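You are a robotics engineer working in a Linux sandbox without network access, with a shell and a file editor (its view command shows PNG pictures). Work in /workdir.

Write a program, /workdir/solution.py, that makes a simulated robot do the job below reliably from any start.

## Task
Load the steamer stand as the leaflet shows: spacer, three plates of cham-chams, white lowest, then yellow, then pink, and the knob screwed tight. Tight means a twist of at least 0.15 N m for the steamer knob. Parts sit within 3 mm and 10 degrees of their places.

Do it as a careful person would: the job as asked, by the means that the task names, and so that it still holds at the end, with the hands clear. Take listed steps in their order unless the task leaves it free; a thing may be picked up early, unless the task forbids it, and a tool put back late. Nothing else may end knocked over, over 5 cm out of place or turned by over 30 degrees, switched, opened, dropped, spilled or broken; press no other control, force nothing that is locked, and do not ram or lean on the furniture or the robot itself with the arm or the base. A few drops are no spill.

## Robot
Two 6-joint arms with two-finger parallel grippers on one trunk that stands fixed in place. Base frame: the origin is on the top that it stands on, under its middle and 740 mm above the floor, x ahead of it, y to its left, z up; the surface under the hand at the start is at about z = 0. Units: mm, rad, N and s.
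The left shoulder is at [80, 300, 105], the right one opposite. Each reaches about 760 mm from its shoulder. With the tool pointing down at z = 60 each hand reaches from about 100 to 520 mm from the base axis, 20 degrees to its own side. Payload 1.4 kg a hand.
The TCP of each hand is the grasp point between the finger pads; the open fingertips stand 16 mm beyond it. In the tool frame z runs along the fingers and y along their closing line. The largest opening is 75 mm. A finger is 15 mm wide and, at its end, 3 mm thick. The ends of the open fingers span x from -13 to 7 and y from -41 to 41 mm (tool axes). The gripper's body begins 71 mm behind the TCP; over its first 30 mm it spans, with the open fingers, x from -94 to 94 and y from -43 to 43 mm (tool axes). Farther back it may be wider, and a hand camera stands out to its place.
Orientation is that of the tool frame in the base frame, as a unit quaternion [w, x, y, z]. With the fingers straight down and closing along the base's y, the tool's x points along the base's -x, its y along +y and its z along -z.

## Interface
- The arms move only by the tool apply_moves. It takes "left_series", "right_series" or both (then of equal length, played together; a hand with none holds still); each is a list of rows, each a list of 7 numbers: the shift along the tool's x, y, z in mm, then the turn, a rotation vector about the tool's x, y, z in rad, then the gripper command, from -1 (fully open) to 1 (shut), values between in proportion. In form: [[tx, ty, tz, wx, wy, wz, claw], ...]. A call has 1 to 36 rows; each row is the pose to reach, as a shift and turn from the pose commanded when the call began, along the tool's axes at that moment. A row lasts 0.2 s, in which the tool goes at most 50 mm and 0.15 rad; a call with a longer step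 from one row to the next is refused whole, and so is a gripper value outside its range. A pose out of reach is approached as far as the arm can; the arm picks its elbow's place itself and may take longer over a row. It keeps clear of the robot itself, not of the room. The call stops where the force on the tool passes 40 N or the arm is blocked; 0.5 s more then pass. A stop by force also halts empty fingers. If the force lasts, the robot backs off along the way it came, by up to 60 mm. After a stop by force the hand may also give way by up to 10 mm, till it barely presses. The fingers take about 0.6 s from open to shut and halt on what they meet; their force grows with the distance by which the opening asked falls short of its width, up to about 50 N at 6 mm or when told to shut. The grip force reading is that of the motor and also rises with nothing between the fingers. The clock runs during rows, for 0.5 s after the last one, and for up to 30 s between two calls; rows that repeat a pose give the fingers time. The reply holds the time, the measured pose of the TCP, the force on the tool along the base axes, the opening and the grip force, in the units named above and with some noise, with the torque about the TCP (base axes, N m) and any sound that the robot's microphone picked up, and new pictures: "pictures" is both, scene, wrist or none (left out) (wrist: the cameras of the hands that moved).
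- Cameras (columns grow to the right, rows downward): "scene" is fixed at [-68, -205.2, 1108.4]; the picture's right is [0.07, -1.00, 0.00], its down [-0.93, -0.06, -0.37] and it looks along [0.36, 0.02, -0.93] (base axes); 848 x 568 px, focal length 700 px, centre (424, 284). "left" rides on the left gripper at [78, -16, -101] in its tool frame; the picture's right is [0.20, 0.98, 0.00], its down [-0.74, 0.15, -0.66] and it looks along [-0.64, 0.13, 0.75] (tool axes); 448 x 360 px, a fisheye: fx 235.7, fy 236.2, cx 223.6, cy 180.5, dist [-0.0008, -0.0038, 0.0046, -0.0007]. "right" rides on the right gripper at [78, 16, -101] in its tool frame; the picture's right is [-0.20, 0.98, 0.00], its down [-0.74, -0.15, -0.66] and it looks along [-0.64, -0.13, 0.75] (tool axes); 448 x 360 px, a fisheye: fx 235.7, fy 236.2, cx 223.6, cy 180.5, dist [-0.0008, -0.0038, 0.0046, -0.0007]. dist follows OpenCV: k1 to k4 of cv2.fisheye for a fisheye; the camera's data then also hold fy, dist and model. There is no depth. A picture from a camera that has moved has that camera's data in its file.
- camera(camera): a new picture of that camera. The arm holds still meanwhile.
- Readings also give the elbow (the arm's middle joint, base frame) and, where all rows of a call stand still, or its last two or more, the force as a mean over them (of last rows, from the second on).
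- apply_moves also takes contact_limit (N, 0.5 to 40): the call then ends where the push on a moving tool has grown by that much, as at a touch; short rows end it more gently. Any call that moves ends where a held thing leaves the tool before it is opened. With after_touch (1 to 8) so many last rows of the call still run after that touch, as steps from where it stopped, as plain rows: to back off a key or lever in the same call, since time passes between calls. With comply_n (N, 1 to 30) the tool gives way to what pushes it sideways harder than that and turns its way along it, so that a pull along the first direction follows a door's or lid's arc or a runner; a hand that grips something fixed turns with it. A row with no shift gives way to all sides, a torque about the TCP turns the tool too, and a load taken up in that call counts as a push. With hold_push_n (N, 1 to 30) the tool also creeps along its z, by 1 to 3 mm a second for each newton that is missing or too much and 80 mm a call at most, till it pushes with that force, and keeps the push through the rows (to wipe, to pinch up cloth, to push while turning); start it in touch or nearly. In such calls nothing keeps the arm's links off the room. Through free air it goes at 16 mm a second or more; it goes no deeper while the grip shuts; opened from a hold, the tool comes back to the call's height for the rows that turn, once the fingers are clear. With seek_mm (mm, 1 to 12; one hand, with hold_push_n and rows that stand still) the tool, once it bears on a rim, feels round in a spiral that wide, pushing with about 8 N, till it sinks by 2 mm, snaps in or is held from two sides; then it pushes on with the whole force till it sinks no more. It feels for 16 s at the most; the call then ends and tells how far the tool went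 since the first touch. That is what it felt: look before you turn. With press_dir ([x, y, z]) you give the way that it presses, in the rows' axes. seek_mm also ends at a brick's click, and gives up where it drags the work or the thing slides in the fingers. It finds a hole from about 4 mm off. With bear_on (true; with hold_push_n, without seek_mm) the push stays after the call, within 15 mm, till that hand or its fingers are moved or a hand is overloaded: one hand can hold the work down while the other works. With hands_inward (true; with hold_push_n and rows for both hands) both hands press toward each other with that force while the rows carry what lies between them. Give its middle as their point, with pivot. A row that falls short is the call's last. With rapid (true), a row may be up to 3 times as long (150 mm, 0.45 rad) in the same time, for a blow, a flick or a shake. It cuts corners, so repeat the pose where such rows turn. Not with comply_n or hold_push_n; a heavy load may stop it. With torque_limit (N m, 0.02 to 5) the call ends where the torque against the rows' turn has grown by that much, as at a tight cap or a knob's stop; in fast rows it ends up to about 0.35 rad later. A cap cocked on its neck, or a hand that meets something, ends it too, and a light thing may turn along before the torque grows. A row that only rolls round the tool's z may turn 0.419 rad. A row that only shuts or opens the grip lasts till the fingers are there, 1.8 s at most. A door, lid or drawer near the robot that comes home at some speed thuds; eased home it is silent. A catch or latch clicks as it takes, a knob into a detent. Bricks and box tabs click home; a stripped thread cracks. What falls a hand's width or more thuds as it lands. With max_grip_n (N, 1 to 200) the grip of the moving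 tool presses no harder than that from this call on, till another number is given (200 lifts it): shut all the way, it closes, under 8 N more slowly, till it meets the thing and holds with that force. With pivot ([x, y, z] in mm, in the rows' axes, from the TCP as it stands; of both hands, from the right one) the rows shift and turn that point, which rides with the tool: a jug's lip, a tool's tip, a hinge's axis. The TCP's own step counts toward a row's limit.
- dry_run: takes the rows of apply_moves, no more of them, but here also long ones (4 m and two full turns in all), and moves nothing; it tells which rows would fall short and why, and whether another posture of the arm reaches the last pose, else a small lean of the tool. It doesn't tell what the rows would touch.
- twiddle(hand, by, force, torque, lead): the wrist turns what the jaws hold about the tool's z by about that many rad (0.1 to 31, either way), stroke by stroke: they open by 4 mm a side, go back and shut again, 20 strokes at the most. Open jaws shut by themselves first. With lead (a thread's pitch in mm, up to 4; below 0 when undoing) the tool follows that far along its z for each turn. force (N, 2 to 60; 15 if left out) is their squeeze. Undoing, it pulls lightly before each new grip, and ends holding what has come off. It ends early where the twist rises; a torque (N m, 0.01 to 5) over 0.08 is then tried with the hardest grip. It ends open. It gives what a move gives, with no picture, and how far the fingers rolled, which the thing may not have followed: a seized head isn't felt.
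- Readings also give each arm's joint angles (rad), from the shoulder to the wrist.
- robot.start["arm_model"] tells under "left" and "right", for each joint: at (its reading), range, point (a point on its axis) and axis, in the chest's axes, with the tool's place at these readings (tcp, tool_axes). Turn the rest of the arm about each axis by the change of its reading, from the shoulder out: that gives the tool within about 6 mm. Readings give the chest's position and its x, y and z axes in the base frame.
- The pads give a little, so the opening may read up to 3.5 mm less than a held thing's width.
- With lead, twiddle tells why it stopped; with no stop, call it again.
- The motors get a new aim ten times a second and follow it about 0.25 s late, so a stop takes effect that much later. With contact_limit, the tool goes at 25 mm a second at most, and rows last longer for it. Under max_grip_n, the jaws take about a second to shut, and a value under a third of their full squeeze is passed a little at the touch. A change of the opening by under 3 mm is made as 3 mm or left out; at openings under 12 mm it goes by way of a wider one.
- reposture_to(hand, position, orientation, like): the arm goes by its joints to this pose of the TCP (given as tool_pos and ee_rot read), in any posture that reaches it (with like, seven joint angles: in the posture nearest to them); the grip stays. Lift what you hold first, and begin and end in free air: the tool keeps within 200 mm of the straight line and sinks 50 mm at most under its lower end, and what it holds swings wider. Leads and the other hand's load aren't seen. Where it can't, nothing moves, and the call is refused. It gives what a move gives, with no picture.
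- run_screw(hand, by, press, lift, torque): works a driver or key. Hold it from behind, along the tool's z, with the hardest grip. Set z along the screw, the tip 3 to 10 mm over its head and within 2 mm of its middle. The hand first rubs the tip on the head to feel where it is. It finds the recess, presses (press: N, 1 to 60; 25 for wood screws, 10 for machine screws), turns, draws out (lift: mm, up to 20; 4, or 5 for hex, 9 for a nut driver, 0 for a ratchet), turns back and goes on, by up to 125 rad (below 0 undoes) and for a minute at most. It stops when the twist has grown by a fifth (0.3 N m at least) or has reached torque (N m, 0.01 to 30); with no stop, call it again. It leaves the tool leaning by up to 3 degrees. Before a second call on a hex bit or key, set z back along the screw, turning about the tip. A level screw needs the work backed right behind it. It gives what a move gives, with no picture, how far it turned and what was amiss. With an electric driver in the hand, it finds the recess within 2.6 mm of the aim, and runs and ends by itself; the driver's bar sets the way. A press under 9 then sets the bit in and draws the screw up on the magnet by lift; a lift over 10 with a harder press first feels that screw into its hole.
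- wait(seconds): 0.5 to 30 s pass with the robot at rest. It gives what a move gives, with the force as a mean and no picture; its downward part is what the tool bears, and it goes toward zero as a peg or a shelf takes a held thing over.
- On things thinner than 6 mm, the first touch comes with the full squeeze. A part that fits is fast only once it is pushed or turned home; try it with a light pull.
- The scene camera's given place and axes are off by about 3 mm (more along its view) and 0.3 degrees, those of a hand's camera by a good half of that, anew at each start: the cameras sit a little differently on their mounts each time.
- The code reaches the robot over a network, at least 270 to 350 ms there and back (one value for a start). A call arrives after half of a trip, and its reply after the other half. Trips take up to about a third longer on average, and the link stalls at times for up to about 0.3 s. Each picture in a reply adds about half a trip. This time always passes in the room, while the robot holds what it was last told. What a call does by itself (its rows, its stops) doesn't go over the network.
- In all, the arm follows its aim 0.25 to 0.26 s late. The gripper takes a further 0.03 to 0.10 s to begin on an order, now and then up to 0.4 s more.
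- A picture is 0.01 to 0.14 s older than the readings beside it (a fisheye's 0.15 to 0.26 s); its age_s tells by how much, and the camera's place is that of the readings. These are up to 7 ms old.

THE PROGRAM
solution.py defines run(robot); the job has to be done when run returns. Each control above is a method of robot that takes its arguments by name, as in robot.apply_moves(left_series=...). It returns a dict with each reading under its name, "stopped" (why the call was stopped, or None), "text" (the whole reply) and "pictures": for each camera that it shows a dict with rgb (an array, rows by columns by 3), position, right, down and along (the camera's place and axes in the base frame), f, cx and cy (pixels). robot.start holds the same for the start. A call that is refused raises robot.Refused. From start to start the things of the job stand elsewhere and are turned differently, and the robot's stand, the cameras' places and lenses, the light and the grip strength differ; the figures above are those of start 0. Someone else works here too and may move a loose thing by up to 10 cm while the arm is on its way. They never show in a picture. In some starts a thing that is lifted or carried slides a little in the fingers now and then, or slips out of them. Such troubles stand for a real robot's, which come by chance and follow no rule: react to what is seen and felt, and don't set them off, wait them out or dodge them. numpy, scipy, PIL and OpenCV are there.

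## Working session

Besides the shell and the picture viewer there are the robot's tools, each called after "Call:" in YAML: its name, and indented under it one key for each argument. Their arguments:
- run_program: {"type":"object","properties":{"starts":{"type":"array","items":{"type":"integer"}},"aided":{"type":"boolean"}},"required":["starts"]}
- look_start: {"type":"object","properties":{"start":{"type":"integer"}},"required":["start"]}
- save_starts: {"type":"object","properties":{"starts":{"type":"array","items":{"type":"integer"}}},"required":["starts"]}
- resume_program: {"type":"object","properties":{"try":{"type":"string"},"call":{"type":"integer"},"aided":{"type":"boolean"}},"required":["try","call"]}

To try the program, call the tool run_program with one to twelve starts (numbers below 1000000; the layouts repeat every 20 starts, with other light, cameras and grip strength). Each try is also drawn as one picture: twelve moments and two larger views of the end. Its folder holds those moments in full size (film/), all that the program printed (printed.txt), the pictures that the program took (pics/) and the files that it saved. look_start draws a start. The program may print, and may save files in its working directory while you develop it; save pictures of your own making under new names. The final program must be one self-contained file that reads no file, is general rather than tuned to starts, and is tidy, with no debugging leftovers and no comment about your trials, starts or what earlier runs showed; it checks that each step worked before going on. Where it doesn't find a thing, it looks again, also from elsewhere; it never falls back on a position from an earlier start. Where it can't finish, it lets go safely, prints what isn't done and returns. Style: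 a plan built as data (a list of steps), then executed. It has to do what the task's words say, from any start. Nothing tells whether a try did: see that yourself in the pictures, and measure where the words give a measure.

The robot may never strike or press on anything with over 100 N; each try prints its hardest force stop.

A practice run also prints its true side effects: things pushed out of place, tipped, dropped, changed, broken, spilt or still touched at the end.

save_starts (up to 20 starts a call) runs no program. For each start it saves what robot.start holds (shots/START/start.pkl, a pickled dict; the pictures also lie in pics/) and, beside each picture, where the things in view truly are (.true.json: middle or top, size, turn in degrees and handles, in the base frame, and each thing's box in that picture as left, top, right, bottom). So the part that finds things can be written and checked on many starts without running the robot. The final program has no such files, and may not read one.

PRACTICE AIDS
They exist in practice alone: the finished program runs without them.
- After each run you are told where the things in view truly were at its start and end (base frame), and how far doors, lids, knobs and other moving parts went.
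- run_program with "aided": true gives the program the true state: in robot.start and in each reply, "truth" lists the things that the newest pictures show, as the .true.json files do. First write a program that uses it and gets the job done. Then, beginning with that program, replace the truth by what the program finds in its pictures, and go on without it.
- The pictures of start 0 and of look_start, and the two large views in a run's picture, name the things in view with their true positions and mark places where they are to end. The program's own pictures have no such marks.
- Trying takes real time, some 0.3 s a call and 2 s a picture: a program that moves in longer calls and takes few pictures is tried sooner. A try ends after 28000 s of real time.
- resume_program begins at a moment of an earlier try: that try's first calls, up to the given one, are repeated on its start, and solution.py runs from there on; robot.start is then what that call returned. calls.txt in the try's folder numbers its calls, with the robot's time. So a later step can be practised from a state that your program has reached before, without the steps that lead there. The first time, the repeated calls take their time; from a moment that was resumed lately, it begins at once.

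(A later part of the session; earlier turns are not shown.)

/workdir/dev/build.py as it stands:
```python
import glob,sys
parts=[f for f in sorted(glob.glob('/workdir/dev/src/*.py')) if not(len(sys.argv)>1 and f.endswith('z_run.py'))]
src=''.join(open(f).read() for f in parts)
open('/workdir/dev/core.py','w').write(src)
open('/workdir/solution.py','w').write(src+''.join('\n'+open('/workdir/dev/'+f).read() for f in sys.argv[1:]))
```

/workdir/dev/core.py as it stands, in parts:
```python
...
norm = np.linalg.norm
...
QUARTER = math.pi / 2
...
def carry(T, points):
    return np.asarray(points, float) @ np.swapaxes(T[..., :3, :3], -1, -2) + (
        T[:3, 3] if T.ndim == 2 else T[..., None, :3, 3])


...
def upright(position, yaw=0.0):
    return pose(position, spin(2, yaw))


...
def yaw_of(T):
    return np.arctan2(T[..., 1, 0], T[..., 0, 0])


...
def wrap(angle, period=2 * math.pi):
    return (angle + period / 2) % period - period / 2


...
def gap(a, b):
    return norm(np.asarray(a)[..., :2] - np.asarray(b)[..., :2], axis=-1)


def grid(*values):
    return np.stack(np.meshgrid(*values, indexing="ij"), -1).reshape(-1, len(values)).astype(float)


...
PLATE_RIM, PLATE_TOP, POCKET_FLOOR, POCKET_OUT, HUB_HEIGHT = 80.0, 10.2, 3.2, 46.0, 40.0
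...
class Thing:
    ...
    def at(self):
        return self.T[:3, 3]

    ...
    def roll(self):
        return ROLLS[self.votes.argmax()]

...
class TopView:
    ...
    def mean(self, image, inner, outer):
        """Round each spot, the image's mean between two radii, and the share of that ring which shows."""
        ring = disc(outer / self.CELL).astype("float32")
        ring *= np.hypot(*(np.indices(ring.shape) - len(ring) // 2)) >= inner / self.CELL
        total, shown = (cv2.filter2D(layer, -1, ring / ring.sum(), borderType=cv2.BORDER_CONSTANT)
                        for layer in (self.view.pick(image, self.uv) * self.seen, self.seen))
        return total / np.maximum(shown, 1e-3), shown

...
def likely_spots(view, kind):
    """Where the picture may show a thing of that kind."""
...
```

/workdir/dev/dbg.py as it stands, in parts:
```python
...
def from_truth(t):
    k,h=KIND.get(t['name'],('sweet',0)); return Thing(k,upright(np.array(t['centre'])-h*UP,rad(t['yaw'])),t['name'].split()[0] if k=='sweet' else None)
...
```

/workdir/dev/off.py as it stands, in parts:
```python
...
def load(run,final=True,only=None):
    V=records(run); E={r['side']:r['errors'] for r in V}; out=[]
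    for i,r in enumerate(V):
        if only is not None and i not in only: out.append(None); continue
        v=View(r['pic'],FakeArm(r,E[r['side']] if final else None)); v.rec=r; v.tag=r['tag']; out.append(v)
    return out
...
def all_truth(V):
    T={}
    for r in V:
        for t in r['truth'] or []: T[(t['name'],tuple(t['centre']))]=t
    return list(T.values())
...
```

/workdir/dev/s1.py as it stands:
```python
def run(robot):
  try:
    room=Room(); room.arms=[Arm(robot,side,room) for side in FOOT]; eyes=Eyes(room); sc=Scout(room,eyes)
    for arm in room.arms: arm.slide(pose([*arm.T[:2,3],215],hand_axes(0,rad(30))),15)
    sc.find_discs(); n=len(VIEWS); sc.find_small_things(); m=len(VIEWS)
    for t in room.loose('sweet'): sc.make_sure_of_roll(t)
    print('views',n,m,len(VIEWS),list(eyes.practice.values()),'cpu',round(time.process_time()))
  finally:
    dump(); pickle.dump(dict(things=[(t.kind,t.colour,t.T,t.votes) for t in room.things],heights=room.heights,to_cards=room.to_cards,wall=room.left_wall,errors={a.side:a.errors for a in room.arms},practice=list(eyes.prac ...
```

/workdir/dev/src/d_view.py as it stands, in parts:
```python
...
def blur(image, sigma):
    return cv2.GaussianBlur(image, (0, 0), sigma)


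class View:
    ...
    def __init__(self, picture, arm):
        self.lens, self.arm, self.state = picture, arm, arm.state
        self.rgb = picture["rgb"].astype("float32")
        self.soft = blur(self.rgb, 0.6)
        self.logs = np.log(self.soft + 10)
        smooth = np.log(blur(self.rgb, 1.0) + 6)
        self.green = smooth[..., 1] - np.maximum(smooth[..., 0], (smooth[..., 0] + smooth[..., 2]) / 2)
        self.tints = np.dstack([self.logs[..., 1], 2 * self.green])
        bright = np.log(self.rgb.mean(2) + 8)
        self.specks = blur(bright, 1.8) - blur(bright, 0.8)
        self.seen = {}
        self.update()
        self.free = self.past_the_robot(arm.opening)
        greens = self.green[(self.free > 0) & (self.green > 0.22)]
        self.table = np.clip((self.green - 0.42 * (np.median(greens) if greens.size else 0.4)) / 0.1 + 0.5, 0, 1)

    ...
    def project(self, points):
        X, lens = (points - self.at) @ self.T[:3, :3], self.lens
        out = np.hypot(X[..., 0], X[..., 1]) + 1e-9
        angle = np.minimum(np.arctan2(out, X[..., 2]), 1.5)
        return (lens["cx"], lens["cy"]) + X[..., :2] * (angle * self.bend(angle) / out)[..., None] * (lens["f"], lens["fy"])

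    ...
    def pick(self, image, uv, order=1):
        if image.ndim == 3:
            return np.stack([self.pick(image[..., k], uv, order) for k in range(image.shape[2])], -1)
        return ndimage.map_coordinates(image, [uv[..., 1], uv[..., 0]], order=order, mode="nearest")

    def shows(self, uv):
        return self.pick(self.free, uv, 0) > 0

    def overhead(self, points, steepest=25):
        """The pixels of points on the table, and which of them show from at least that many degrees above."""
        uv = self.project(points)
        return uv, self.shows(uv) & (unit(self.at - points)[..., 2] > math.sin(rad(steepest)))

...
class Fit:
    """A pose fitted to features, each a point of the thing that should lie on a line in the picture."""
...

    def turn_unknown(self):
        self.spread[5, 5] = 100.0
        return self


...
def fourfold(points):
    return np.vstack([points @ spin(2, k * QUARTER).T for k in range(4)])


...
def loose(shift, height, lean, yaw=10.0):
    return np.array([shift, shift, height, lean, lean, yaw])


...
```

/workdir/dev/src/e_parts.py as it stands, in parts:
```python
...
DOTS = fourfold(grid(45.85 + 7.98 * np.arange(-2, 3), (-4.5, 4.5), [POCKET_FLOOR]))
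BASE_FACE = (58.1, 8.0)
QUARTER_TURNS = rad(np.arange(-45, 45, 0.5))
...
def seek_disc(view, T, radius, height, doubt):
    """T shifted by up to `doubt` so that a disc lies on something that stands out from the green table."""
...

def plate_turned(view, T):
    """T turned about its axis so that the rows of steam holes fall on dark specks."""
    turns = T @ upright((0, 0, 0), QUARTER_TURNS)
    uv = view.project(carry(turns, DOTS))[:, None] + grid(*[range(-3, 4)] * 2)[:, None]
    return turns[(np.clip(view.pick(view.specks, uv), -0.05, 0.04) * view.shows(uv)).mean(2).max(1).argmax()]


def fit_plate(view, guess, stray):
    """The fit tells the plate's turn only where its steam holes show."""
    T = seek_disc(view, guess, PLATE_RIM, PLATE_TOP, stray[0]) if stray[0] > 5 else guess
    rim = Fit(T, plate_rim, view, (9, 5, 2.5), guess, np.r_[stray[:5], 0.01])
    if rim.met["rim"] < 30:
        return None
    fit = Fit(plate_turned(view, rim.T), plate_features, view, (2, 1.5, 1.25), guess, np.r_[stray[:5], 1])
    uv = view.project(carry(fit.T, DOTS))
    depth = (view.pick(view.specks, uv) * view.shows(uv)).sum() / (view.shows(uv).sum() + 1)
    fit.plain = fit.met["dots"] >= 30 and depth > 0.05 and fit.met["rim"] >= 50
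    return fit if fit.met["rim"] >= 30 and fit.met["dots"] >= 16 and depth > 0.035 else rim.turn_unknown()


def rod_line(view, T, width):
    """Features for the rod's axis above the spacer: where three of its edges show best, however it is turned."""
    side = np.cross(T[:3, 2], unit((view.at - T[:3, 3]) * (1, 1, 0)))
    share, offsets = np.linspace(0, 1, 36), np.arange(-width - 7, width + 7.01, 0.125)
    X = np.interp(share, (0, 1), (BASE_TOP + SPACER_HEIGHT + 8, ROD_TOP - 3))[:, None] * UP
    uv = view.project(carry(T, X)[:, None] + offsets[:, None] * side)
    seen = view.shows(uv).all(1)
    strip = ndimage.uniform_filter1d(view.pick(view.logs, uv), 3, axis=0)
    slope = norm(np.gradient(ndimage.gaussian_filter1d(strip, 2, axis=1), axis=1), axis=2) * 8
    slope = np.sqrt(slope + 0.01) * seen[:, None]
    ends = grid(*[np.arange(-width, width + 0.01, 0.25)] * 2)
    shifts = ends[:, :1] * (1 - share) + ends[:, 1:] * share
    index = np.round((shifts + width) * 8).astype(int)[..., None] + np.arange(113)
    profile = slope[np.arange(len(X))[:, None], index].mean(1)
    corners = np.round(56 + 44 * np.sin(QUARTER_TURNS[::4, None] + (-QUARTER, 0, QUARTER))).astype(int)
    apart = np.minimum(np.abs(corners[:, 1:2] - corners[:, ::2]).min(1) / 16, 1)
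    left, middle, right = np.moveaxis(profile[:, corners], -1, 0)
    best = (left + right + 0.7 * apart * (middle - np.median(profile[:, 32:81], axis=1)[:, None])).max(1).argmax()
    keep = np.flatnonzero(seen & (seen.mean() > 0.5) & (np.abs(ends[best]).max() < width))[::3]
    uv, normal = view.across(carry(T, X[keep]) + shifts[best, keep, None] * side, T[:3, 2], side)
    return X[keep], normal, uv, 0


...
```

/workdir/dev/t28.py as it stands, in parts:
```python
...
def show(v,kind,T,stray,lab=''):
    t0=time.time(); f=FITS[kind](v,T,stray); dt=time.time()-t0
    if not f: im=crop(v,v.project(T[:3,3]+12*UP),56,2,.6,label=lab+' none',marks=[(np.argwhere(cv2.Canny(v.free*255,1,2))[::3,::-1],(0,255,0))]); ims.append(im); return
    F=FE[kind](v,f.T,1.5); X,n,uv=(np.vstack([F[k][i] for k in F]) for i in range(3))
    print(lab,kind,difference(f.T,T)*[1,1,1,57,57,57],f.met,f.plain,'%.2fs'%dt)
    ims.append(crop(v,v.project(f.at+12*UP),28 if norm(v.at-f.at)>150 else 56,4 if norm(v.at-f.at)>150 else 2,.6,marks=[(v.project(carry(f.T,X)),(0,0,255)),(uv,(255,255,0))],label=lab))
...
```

View /workdir/dev/v/a.png

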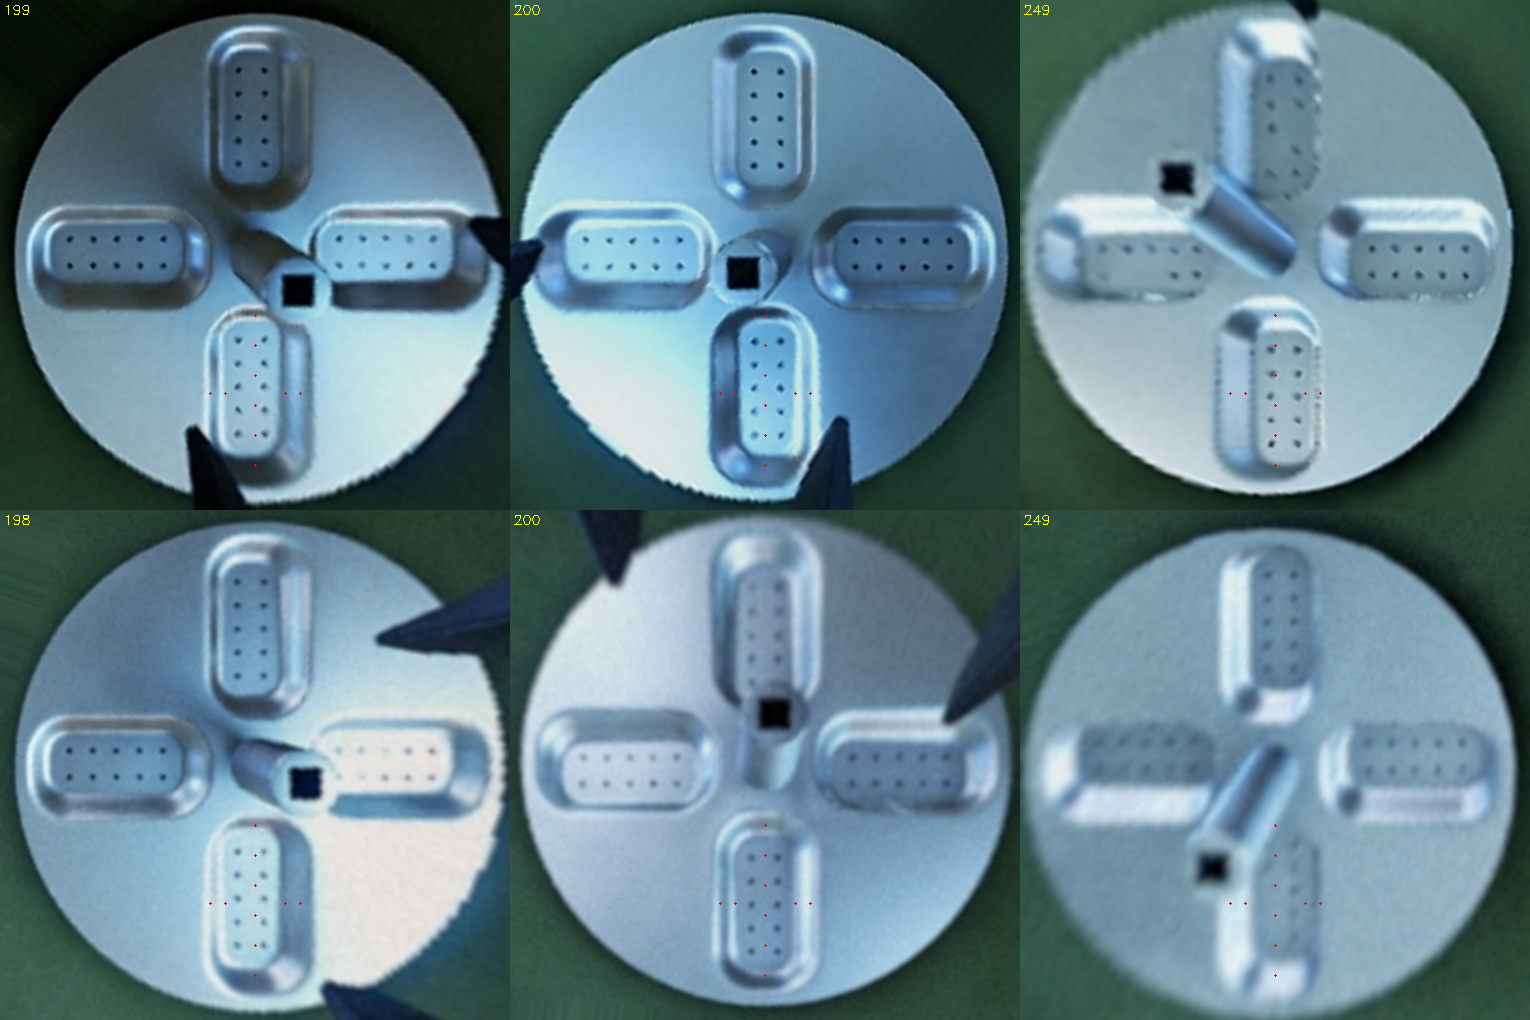

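```bash
cd /workdir/dev; python3 - <<'EOF'
import re
p='src/e_parts.py'; s=open(p).read()
old=s[s.index('def plate_turned'):s.index('def rod_line')]
new='''def plate_turned(view, T):
    """T turned so that the pockets' walls fall on edges and the steam holes on specks, and how well the walls show."""
    turns = T @ upright((0, 0, 0), QUARTER_TURNS)
    uv = view.project(carry(turns, WALLS))
    walls = (view.pick(view.rough, uv) * view.shows(uv)).sum(1) / (view.shows(uv).sum(1) + 1) + 0.01
    contrast = walls / np.roll(walls, len(walls) // 2)
    uv = view.project(carry(turns, DOTS))[:, None] + grid(*[range(-3, 4)] * 2)[:, None]
    holes = (np.clip(view.pick(view.specks, uv), -0.05, 0.04) * view.shows(uv)).mean(2).max(1)
    best = (holes + 0.03 * walls / walls.max()).argmax()
    return turns[best], contrast[best]


def fit_plate(view, guess, stray):
    """The fit tells the plate's turn only where its pockets show, and exactly only where its steam holes do."""
    T = seek_disc(view, guess, PLATE_RIM, PLATE_TOP, stray[0]) if stray[0] > 5 else guess
    rim = Fit(T, plate_rim, view, (9, 5, 2.5), guess, np.r_[stray[:5], 0.01])
    if rim.met["rim"] < 30:
        return None
    rim.T, contrast = plate_turned(view, rim.T)
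    fit = Fit(rim.T, plate_features, view, (2, 1.5, 1.25), guess, np.r_[stray[:5], 1])
    uv = view.project(carry(fit.T, DOTS))
    depth = (view.pick(view.specks, uv) * view.shows(uv)).sum() / (view.shows(uv).sum() + 1)
    if fit.met["rim"] < 30 or fit.met["dots"] < 16 or depth < 0.035:
        fit = rim.turn_within(0.05 if contrast > 1.8 else 10)
    fit.plain = contrast > 1.8 and fit.met["rim"] >= 60
    fit.dbg = contrast, depth
    return fit


'''
s=s.replace(old,new).replace('BASE_FACE = ','WALLS = fourfold(grid((44, 50, 56, 62), (-16.5, -13.5, -10.5, 10.5, 13.5, 16.5), [7]))\nBASE_FACE = ',1).replace('turn_unknown()','turn_within(10)')
open(p,'w').write(s)
p='src/d_view.py'; s=open(p).read()
s=s.replace('''    def turn_unknown(self):
        self.spread[5, 5] = 100.0''','''    def turn_within(self, angle):
        self.spread[5, 5] = angle**2''')
s=s.replace('''        self.seen = {}
''','''        self.rough = np.hypot(*np.gradient(blur(bright, 0.8)))
        self.seen = {}
''')
open(p,'w').write(s)
EOF
python3 build.py dbg.py s1.py; cat > t39.py <<'EOF'
exec(open('/workdir/dev/off.py').read())
import sys
for run in sys.argv[1:]:
    V=load(run); P=[from_truth(t) for t in all_truth([v.rec for v in V]) if 'plate' in t['name']]; out=[]; neg=[]
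    for v in V[:40]:
        for p in P:
            if norm(v.at-p.at)<440 and v.overhead(p.parts()[0],18)[1].mean()>.5:
                f=fit_plate(v,p.T,loose(7,7,.02)); out.append(f and '%d:%.1f,%.2f,y%.0f'%(norm(v.at-p.at),*f.dbg,np.degrees(wrap(yaw_of(f.T)-yaw_of(p.T),QUARTER))))
        for s in likely_spots(v,'plate'):
            if min(gap(s,p.at) for p in P)>100 and norm(v.at-s)<440:
                f=fit_plate(v,upright(s*(1,1,0)),loose(47,47,.12))
                if f and f.met['rim']>=50: neg.append('%s:%.1f,%.2f,r%d'%(f.at.round(),*f.dbg,f.met['rim']))
    print(run,*out,'\n  NEG',*neg)
EOF
python3 t39.py 019_start{20,36,27,29} 018_start{0,7,9,16}
```

```text
019_start20 400:1.9,0.01,y1 362:2.7,0.02,y1 366:2.7,0.00,y1 422:3.3,0.00,y-1 291:3.2,0.06,y0 389:1.3,0.02,y0 338:3.0,0.01,y-0 395:1.4,0.06,y0 389:3.4,0.03,y1 388:3.1,0.04,y-0 319:2.7,0.03,y0 388:2.9,0.02,y1 405:2.0,0.05,y-1 291:2.5,0.06,y0 322:2.1,0.04,y0 367:2.6,0.01,y0 407:1.5,0.08,y0 306:3.0,0.04,y1 435:2.7,0.00,y-4 
  NEG [ 382. -236.  -97.]:2.0,0.00,r112 [ 373. -211. -100.]:2.4,-0.01,r75 [ 366. -153.  -33.]:1.9,0.00,r58 [ 376. -676.    4.]:1.1,-0.00,r57 [ 412. -678.   28.]:1.4,-0.00,r61 [ 391. -665.   42.]:1.1,0.00,r64 [ 397. -172.  -94.]:3.0,0.01,r69 [ 392. -679.   35.]:1.1,-0.00,r56 [ 380. -134.  -24.]:1.9,-0.00,r53
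019_start36 363:6.3,0.07,y-0 383:2.1,0.09,y0 354:5.1,0.05,y-0 375:2.2,0.07,y-0 439:2.6,0.05,y-0 200:4.7,0.22,y-1 249:2.8,0.11,y-1 363:2.1,0.08,y-0 419:1.1,0.08,y-0 295:5.2,0.11,y-1 409:2.2,0.08,y-0 344:1.7,0.07,y0 258:5.1,0.14,y-1 
  NEG [420. 394. -27.]:1.3,0.00,r57 [404. 375. -12.]:1.7,-0.00,r59 [391. 405.  14.]:1.8,-0.02,r50 [375. 440. -76.]:2.0,0.00,r62 [408. 377.   7.]:1.6,-0.00,r50
019_start27 377:3.1,0.08,y0 408:2.9,0.06,y0 339:3.6,0.11,y1 304:4.8,0.13,y0 318:3.6,0.13,y-0 201:3.7,0.25,y-0 249:2.0,0.13,y-0 199:4.2,0.27,y0 249:2.0,0.17,y0 356:4.0,0.05,y-0 317:1.2,0.12,y1 200:4.2,0.30,y-0 250:2.6,0.15,y-0 304:3.1,0.08,y-0 387:1.2,0.10,y1 367:1.3,0.10,y0 273:3.9,0.14,y0 
  NEG [453. -35. -29.]:1.3,0.01,r54 [453. -35. -29.]:1.3,0.01,r54 [453. -35. -29.]:1.3,0.01,r54
019_start29 299:3.4,0.12,y0 411:3.9,0.06,y-0 359:3.5,0.08,y-0 312:3.3,0.10,y0 427:3.4,0.06,y-0 201:3.6,0.20,y0 247:3.9,0.05,y0 265:3.6,0.09,y0 388:1.6,0.04,y-1 398:2.6,0.01,y-3 393:3.1,0.01,y16 422:4.1,-0.00,y-14 324:1.1,0.06,y-0 421:1.9,0.04,y6 296:3.5,0.08,y0 322:3.3,0.10,y0 315:2.8,0.10,y-0 259:3.7,0.14,y0 432:3.0,0.09,y-0 308:2.8,0.08,y-0 279:2.5,0.10,y-0 
  NEG [380. 203. -21.]:1.4,-0.00,r50 [367. 161. -38.]:1.9,0.01,r66 [414. 198. -70.]:1.4,0.02,r77
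018_start0 395:1.8,0.05,y0 407:1.3,0.06,y1 421:3.2,0.00,y-1 299:3.6,0.06,y0 250:4.2,0.12,y0 251:3.8,0.12,y0 249:4.2,0.13,y0 298:3.5,0.08,y0 425:1.5,0.01,y8 386:2.9,0.06,y0 250:4.3,0.12,y0 311:3.0,0.11,y1 300:3.4,0.07,y0 362:1.4,0.04,y0 407:1.4,0.06,y1 377:2.1,0.07,y1 297:3.4,0.06,y0 414:2.8,0.07,y-0 282:2.8,0.09,y0 
  NEG [ 388. -166.  -66.]:2.1,0.00,r64 [ 462. -711.  -46.]:2.6,-0.01,r55 [ 358. -100.  -14.]:1.2,0.00,r54 [ 383. -132.  -20.]:1.1,0.01,r54 [ 422. -660.   18.]:1.3,0.00,r57
018_start7 375:2.7,0.09,y0 409:2.4,0.06,y-0 302:4.3,0.16,y0 250:5.5,0.19,y0 251:4.2,0.19,y0 375:2.5,0.09,y0 301:4.4,0.11,y0 314:2.5,0.15,y0 298:3.6,0.12,y0 374:5.7,0.04,y-1 402:1.7,0.09,y-0 363:1.3,0.10,y0 338:2.6,0.07,y-0 276:3.6,0.10,y-0 425:4.7,-0.00,y-7 387:1.1,0.08,y0 265:3.5,0.18,y0 
  NEG [455. -46. -33.]:1.7,0.00,r55 [ 391. -554.   40.]:1.2,0.01,r59 [ 426. -580.   11.]:1.6,0.02,r53
018_start9 298:3.6,0.15,y-0 412:3.5,0.08,y-1 250:4.9,0.18,y-0 394:1.7,0.12,y-1 251:4.8,0.17,y-0 386:2.6,0.07,y-1 314:3.2,0.14,y-1 327:3.0,0.10,y-1 318:3.2,0.08,y-0 283:4.5,0.17,y-1 315:2.3,0.13,y-1 295:3.4,0.12,y-0 373:1.3,0.11,y-1 
  NEG [368. 173. -35.]:1.4,-0.01,r60 [ 403.  186. -117.]:2.2,0.00,r61
018_start16 386:2.3,0.09,y0 250:5.7,0.14,y-1 249:5.4,0.14,y-1 401:2.0,0.08,y1 367:1.5,0.10,y0 422:1.2,0.08,y0 297:5.1,0.12,y-0 413:2.7,0.09,y0 346:2.2,0.10,y0 278:4.8,0.12,y-0 
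  NEG [407. 361. -32.]:1.5,-0.00,r50 [402. 386.  -8.]:1.9,-0.01,r54
```

```bash
cd /workdir/dev; python3 - <<'EOF'
p='src/e_parts.py'; s=open(p).read()
s=s.replace('''        fit = rim.turn_within(0.05 if contrast > 1.8 else 10)
    fit.plain = contrast > 1.8 and fit.met["rim"] >= 60
    fit.dbg = contrast, depth
''','''        fit = rim.turn_within(0.08 if contrast > 1.8 else 10)
    fit.plain = (contrast > 2.3 and fit.met["rim"] >= 85) or (depth > 0.05 and fit.met["rim"] >= 50)
''')
open(p,'w').write(s)
EOF
wc -l x*.py; cat x3.py | cut -c1-260; echo ------; cat x6.py | cut -c1-260
```

```text
   68 x0.py
   81 x1.py
   35 x2.py
   26 x3.py
   30 x4.py
   35 x5.py
   32 x6.py
  307 total
def restore(robot,run,start,idx=-1):
    rec=pickle.load(open('/workdir/runs/%s/views.pkl'%run,'rb'))[idx]; S=pickle.load(open('/workdir/shots/%d/start.pkl'%start,'rb'))
    class Rb: pass
    r=Rb(); r.start=dict(S); r.start['truth']=[dict(name='steamer stand',centre=[359,69,84],yaw=-86)]
    s=X(r); s.robot=robot
    for a in (s.L,s.R): a.robot=robot; a.note(robot.start); a.aim=a.read; a.swing=a.motors[0]
    s.L.errors=rec['errors'].copy(); s.room.things=[]
    for k,c,T,f in rec['things']: t=Thing(k,T,c); t.fitted=f; s.room.things.append(t)
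    s.stand=s.room.one('stand'); return s
def stroke(a,axis,tilt,h0,h1,z,**kw):
    n=int(abs(h1-h0)/.11)+2
    return a.send(a.reach(pose([*axis[:2],z],hand_axes(h0+(h1-h0)*eased(n),tilt))),**kw)
def run(robot):
  s=restore(robot,'009_start5',5); L=s.L; room=s.room
  try:
    r=robot.reposture_to(hand='left',position=L.reply['left_tool_pos'],orientation=L.reply['left_ee_rot']); L.note(r)
    ax=s.stand.at; b=bearing(L,ax); H=rad(55); tilt=rad(30); at=lambda z,h:pose([*ax[:2],z],hand_axes(b+h,tilt)); z=186; stops=0; L.width=0; L.squeeze=30
    for i in range(20):
        L.grip(46,200,2); h=wrap(yaw_of(L.T)+math.pi-b); stroke(L,ax,tilt,b+h,b+H,z); L.grip(0,30,3)
        if i%4==3 or stops: keep(L.look(),'grip'); print(truth(L,'knob'),truth(L,'plate')[:1])
        ok=stroke(L,ax,tilt,b+H,b-H,z-3,torque_limit=.25); say(L,'stroke%d'%i,at(z,-H)); z-=.15
        if not ok:
            stops+=1; print(L.reply['stopped'],L.reply['left_ft_torque'])
            if stops==3: break
    L.grip(46,200,2); keep(L.look(),'end'); L.slide(shifted(L.T,40*UP)); keep(L.look(),'end');  print(truth(L,'knob'),truth(L,'plate')[:1])
  finally: dump()
------
def restore(robot,run,start,idx=-1):
    rec=pickle.load(open('/workdir/runs/%s/views.pkl'%run,'rb'))[idx]; S=pickle.load(open('/workdir/shots/%d/start.pkl'%start,'rb'))
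    class Rb: pass
    r=Rb(); r.start=dict(S); r.start['truth']=[dict(name='steamer stand',centre=[359,69,84],yaw=-86)]
    s=X(r); s.robot=robot
    for a in (s.L,s.R): a.robot=robot; a.note(robot.start); a.aim=a.read; a.swing=a.motors[0]
    s.L.errors=rec['errors'].copy(); s.room.things=[]
    for k,c,T,f in rec['things']: t=Thing(k,T,c); t.fitted=f; s.room.things.append(t)
    s.stand=s.room.one('stand'); return s
def stroke(a,axis,tilt,h0,h1,z,**kw):
    n=int(abs(h1-h0)/.11)+2
    return a.send(a.reach(pose([*axis[:2],z],hand_axes(h0+(h1-h0)*eased(n),tilt))),**kw)
KP=np.array([80,80,80,10,10,10.])
def pressed(a,T,F):
    q=a.reach(T); tool,p,ax=chain(a.foot,q)
    return q-(np.cross(ax,(tool[...,None,:3,3]-p)/1000)[...,2]*np.asarray(F)[...,None])/KP
def run(robot):
  s=restore(robot,'009_start5',5); L=s.L; room=s.room
  def sync():
    r=robot.reposture_to(hand='left',position=L.reply['left_tool_pos'],orientation=L.reply['left_ee_rot']); L.aim=L.read; L.note(r)
  def tell(tag,T): say(L,tag,T); print('     M',L.reply['left_ft_torque'],L.reply['stopped'])
  try:
    L.grip(46,200,2); sync()
    ax=np.array([360.3,66,0]); b=bearing(L,ax); H=rad(50); tilt=rad(30); at=lambda z,h:pose([*ax[:2],z],hand_axes(b+h,tilt)); z=184; stops=0; F=20
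    F=30; H=rad(20); h=wrap(yaw_of(L.T)+math.pi-b); stroke(L,ax,tilt,b+h,b+H,z); L.settle(at(z,H),1,2); L.grip(0,50,3)
    L.send(pressed(L,np.array([at(z,H)]*7),F*np.minimum(np.arange(1,8)/5,1))); tell('pressed',at(z,H))
    for d in range(3,40,3):
        ok=L.send(pressed(L,np.array([at(z,H-rad(d))]*4),F)); say(L,'d%d'%d,at(z,H))
        if d%9==0: L.look(); print(truth(L,'knob'),truth(L,'plate')[:1])
        if not ok: break
    L.send(pressed(L,np.array([L.T]*4),F*np.array([.75,.5,.25,0]))); L.grip(46,200,2); L.look(); print(truth(L,'knob'),truth(L,'plate')[:1])
  finally: dump()
```

```bash
cd /workdir/dev; cut -c1-280 x1.py | sed -n 1,81p; sed -n 12,35p x5.py | cut -c1-260
```

```text
class X:
  def __init__(s,robot):
    s.robot=robot; room=s.room=Room(); s.L=Arm(robot,'left',room); s.R=Arm(robot,'right',room); room.arms=[s.L,s.R]; s.cal=Calibration(room.arms)
    room.things=[from_truth(t) for t in robot.start['truth'] if t['name'] in KIND or 'cham' in t['name']]
    s.stand=room.one('stand'); room.left_wall=s.stand.at[1]+560
    xs=room.CORNER[0]+np.arange(200)*5.; ys=room.CORNER[1]+np.arange(420)*5.
    room.heights[:]=np.clip((xs[:,None]-535)*2.5,0,260)*(ys<s.stand.at[1]+10)
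    for t in room.all('plate')+[s.stand]: t.mark=Landmark(t.T,0); t.true=t.T.copy()
    s.off=np.zeros(3)
  def see(s,a,tag,doubt=9):
    v=keep(a.look(),tag); room=s.room
    for t in a.reply.get('truth',[]):
        if t['name']=='steamer knob' and not room.one('knob'): room.things.append(from_truth(t))
    for t in room.all('plate')+[s.stand]:
        if t.fitted or t is a.held or (t is s.stand and any(p.fitted for p in room.all('plate'))): continue
        if norm(v.at-t.at)>420 or v.shows(v.project(carry(t.T,circle(70,8,30)[0]))).mean()<.5: continue
        f=(fit_plate if t.kind=='plate' else fit_stand)(v,t.T,doubt)
        if f: s.cal.add(v,t.mark,f.T,f.spread)
    s.cal.solve(); v.update()
    for t in room.things:
        if t.mark: t.T=t.mark.T
    return v
  def tour(s,a,point,dist,beyond,n,tag,doubt=9,skip=(),ok=lambda d:d[:,2]<-.6):
    T,q,d=vantages(a,point,dist,beyond,skip); k=ok(d); T,q,d=T[k],q[k],d[k]; seen=[]
    for i in range(n):
        j=(norm((q-a.q)*JOINT_REACH,axis=1).argmin() if not seen else np.min([norm(d-d[j],axis=1)+.1*norm(q-q[j],axis=1) for j in seen],0).argmax()); seen.append(j)
        a.travel(T[j]); s.see(a,tag,doubt)
  def pick(s,a,t,yaw=None,tilt=None,squeeze=30):
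    G,c=round_grasps(t); w=GRIP_WIDTH[t.kind]+16
    if tilt is not None: c=c+20*np.abs(np.arccos(-G[:,2,2])-rad(tilt))
    c=c+effort(a,t.T@G,w,[t]); best=np.full(len(G),np.inf)
    for k in range(4): best=np.minimum(best,effort(a,upright([*s.stand.at[:2],150],s.yaw+k*QUARTER)@G,w,[t,s.stand],rise=32))
    g=G[(c+best).argmin()]; T=t.T@g
    a.grip(w); a.travel(shifted(T,RISE*UP)); s.see(a,'pre_'+t.kind); T=t.T@g
    a.slide(shifted(T,8*UP)); a.settle(shifted(T,8*UP),1); a.slide(T,4); a.settle(T,1)
    a.grip(0,squeeze,6); say(a,'grip '+t.kind,T); a.held,a.hold=t,inverse(a.T)@t.T; t.mark=None
    a.slide(shifted(T,RISE*UP)); v=keep(a.look(),'held_'+t.kind); say(a,'lifted')
    if t.kind=='plate':
        f=fit_plate(v,v.tool@a.hold,3)
        if f: print('in hand',difference(f.T,v.tool@a.hold)*[1,1,1,57,57,57],f.met); a.hold=inverse(v.tool)@f.T
  def thread(s,a,seat,dyaw=0,dxy=(0,0,0)):
    t=a.held; H=inverse(a.hold); C=np.array([upright(np.r_[s.stand.at[:2],150]+dxy,s.yaw+rad(dyaw)+k*QUARTER)@H for k in range(4)])
    T=C[effort(a,C,a.opening,[t,s.stand],rise=32).argmin()]; at=lambda z:shifted(T,(z-150)*UP)
    zs=np.arange(150,seat-1,-2.); free=a.clearance(a.reach(np.array([at(z) for z in zs])),a.opening+8,[x for x in s.room.things if x is not s.stand]); low=zs[np.argmax(np.r_[free<-1,True])-1]
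    a.travel(at(188)); keep(a.look(),'over_'+t.kind); a.slide(at(171),4); a.settle(at(171),.4); say(a,'over',at(171)); keep(a.look(),'tip_'+t.kind); z0=171
    for z in (163,154,146,low):
        a.slide(at(z),2 if z>140 else 6,start=at(z0)); z0=z; say(a,'z%d'%z,at(z))
        if a.T[2,3]-at(z)[2,3]>4: keep(a.look(),'stuck'); print('STUCK'); return False
    keep(a.look(),'low_'+t.kind); a.grip(a.opening+14,200,3); say(a,'open'); t.T=upright([*s.stand.at[:2],seat],s.yaw); t.fitted=True; a.held=None
    a.slide(at(150)); a.grip(75); keep(a.look(),'after_'+t.kind); return True
  def resync(s,a,tag,n=2):
    s.tour(a,s.stand.at+UP*max([20]+[t.at[2]+20 for t in s.room.things if t.fitted]),[200,240],40,n,tag,skip=[t for t in s.room.things if t.fitted]+[s.stand],ok=lambda d:d[:,2]<-.55)
    tr=truth(a,'stand'); print('truth',tr,truth(a,'spacer',s.stand.at),truth(a,'plate',s.stand.at),truth(a,'knob',s.stand.at))
    if tr:
        s.yaw=rad(tr[0][1])
        if gap(tr[0][0],s.stand.true[:3,3])>1.5:
            d=(np.array(tr[0][0])-s.stand.true[:3,3])*[1,1,0]; s.stand.true[:3,3]+=d; s.stand.T=shifted(s.stand.T,d); s.stand.mark=Landmark(s.stand.T,0)
  def begin(s):
    L=s.L; room=s.room
    for a in (s.L,s.R): p=a.T[:3,3]; a.slide(pose([p[0],p[1],215],hand_axes(bearing(a,p),rad(30))),15)
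    s.R.travel(pose([280,-400,230],hand_axes(rad(-25),rad(35))))
    P=sorted(room.all('plate'),key=lambda t:gap(t.at,FOOT['left']))
    s.tour(L,P[0].at,[220,260],70,2,'plate',30); s.tour(L,P[1].at,[200,260],70,3,'plate',15)
    s.tour(L,s.stand.at+110*UP,[150,180,210],60,3,'rod',skip=[s.stand],ok=lambda d:d[:,2]<-.3)
    off=np.mean([t.at-t.true[:3,3] for t in (P[0],P[1],s.stand)],0); print('off',off,[t.at-t.true[:3,3] for t in (P[0],P[1],s.stand)])
    for t in room.things:
        if not t.mark: t.T=shifted(t.T,off)
    s.yaw=yaw_of(s.stand.true); s.off=off; return P
def run(robot):
  s=X(robot); L=s.L
  try:
    P=s.begin()
    s.pick(L,s.room.one('spacer'))
    if not s.thread(L,12): return
    s.resync(L,'spacer_on')
    for k,p in enumerate(P):
        s.pick(L,p,squeeze=200)
        if not s.thread(L,36+40*k): return
        s.resync(L,'plate_on')
    print('knob',s.room.one('knob') and s.room.one('knob').at)
  finally: dump()
    return a.send(a.reach(pose([*axis[:2],z],hand_axes(h0+(h1-h0)*eased(n),tilt))),**kw)
KP=np.array([80,80,80,10,10,10.])
def pressed(a,T,F):
    q=a.reach(T); tool,p,ax=chain(a.foot,q)
    return q-(np.cross(ax,(tool[...,None,:3,3]-p)/1000)[...,2]*np.asarray(F)[...,None])/KP
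def run(robot):
  s=restore(robot,'009_start5',5); L=s.L; room=s.room
  def sync():
    r=robot.reposture_to(hand='left',position=L.reply['left_tool_pos'],orientation=L.reply['left_ee_rot']); L.aim=L.read; L.note(r)
  def tell(tag,T): say(L,tag,T); print('     M',L.reply['left_ft_torque'],L.reply['stopped'])
  try:
    L.grip(46,200,2); sync()
    ax=s.stand.at; b=bearing(L,ax); H=rad(50); tilt=rad(30); at=lambda z,h:pose([*ax[:2],z],hand_axes(b+h,tilt)); z=184; stops=0; F=20
    for i in range(6):
        h=wrap(yaw_of(L.T)+math.pi-b); stroke(L,ax,tilt,b+h,b+H,z); L.settle(at(z,H),1,2); L.grip(0,50,3)
        L.send(pressed(L,np.array([at(z,H)]*7),F*np.minimum(np.arange(1,8)/5,1))); tell('pressed',at(z,H))
        n=24; ok=L.send(pressed(L,np.array([at(z,h) for h in H-2*H*eased(n)]),F),torque_limit=.35); tell('stroke%d'%i,at(z,-H))
        if ok: L.send(pressed(L,np.array([at(z,-H)]*4),F*np.array([.75,.5,.25,0])))
        else: stops+=1; L.note(robot.wait(seconds=1)); tell('after',at(z,-H))
        L.grip(46,200,2)
        if not ok: sync()
        keep(L.look(),'open'); print(truth(L,'knob'),truth(L,'plate')[:1])
        if stops==2: break
  finally: dump()
```

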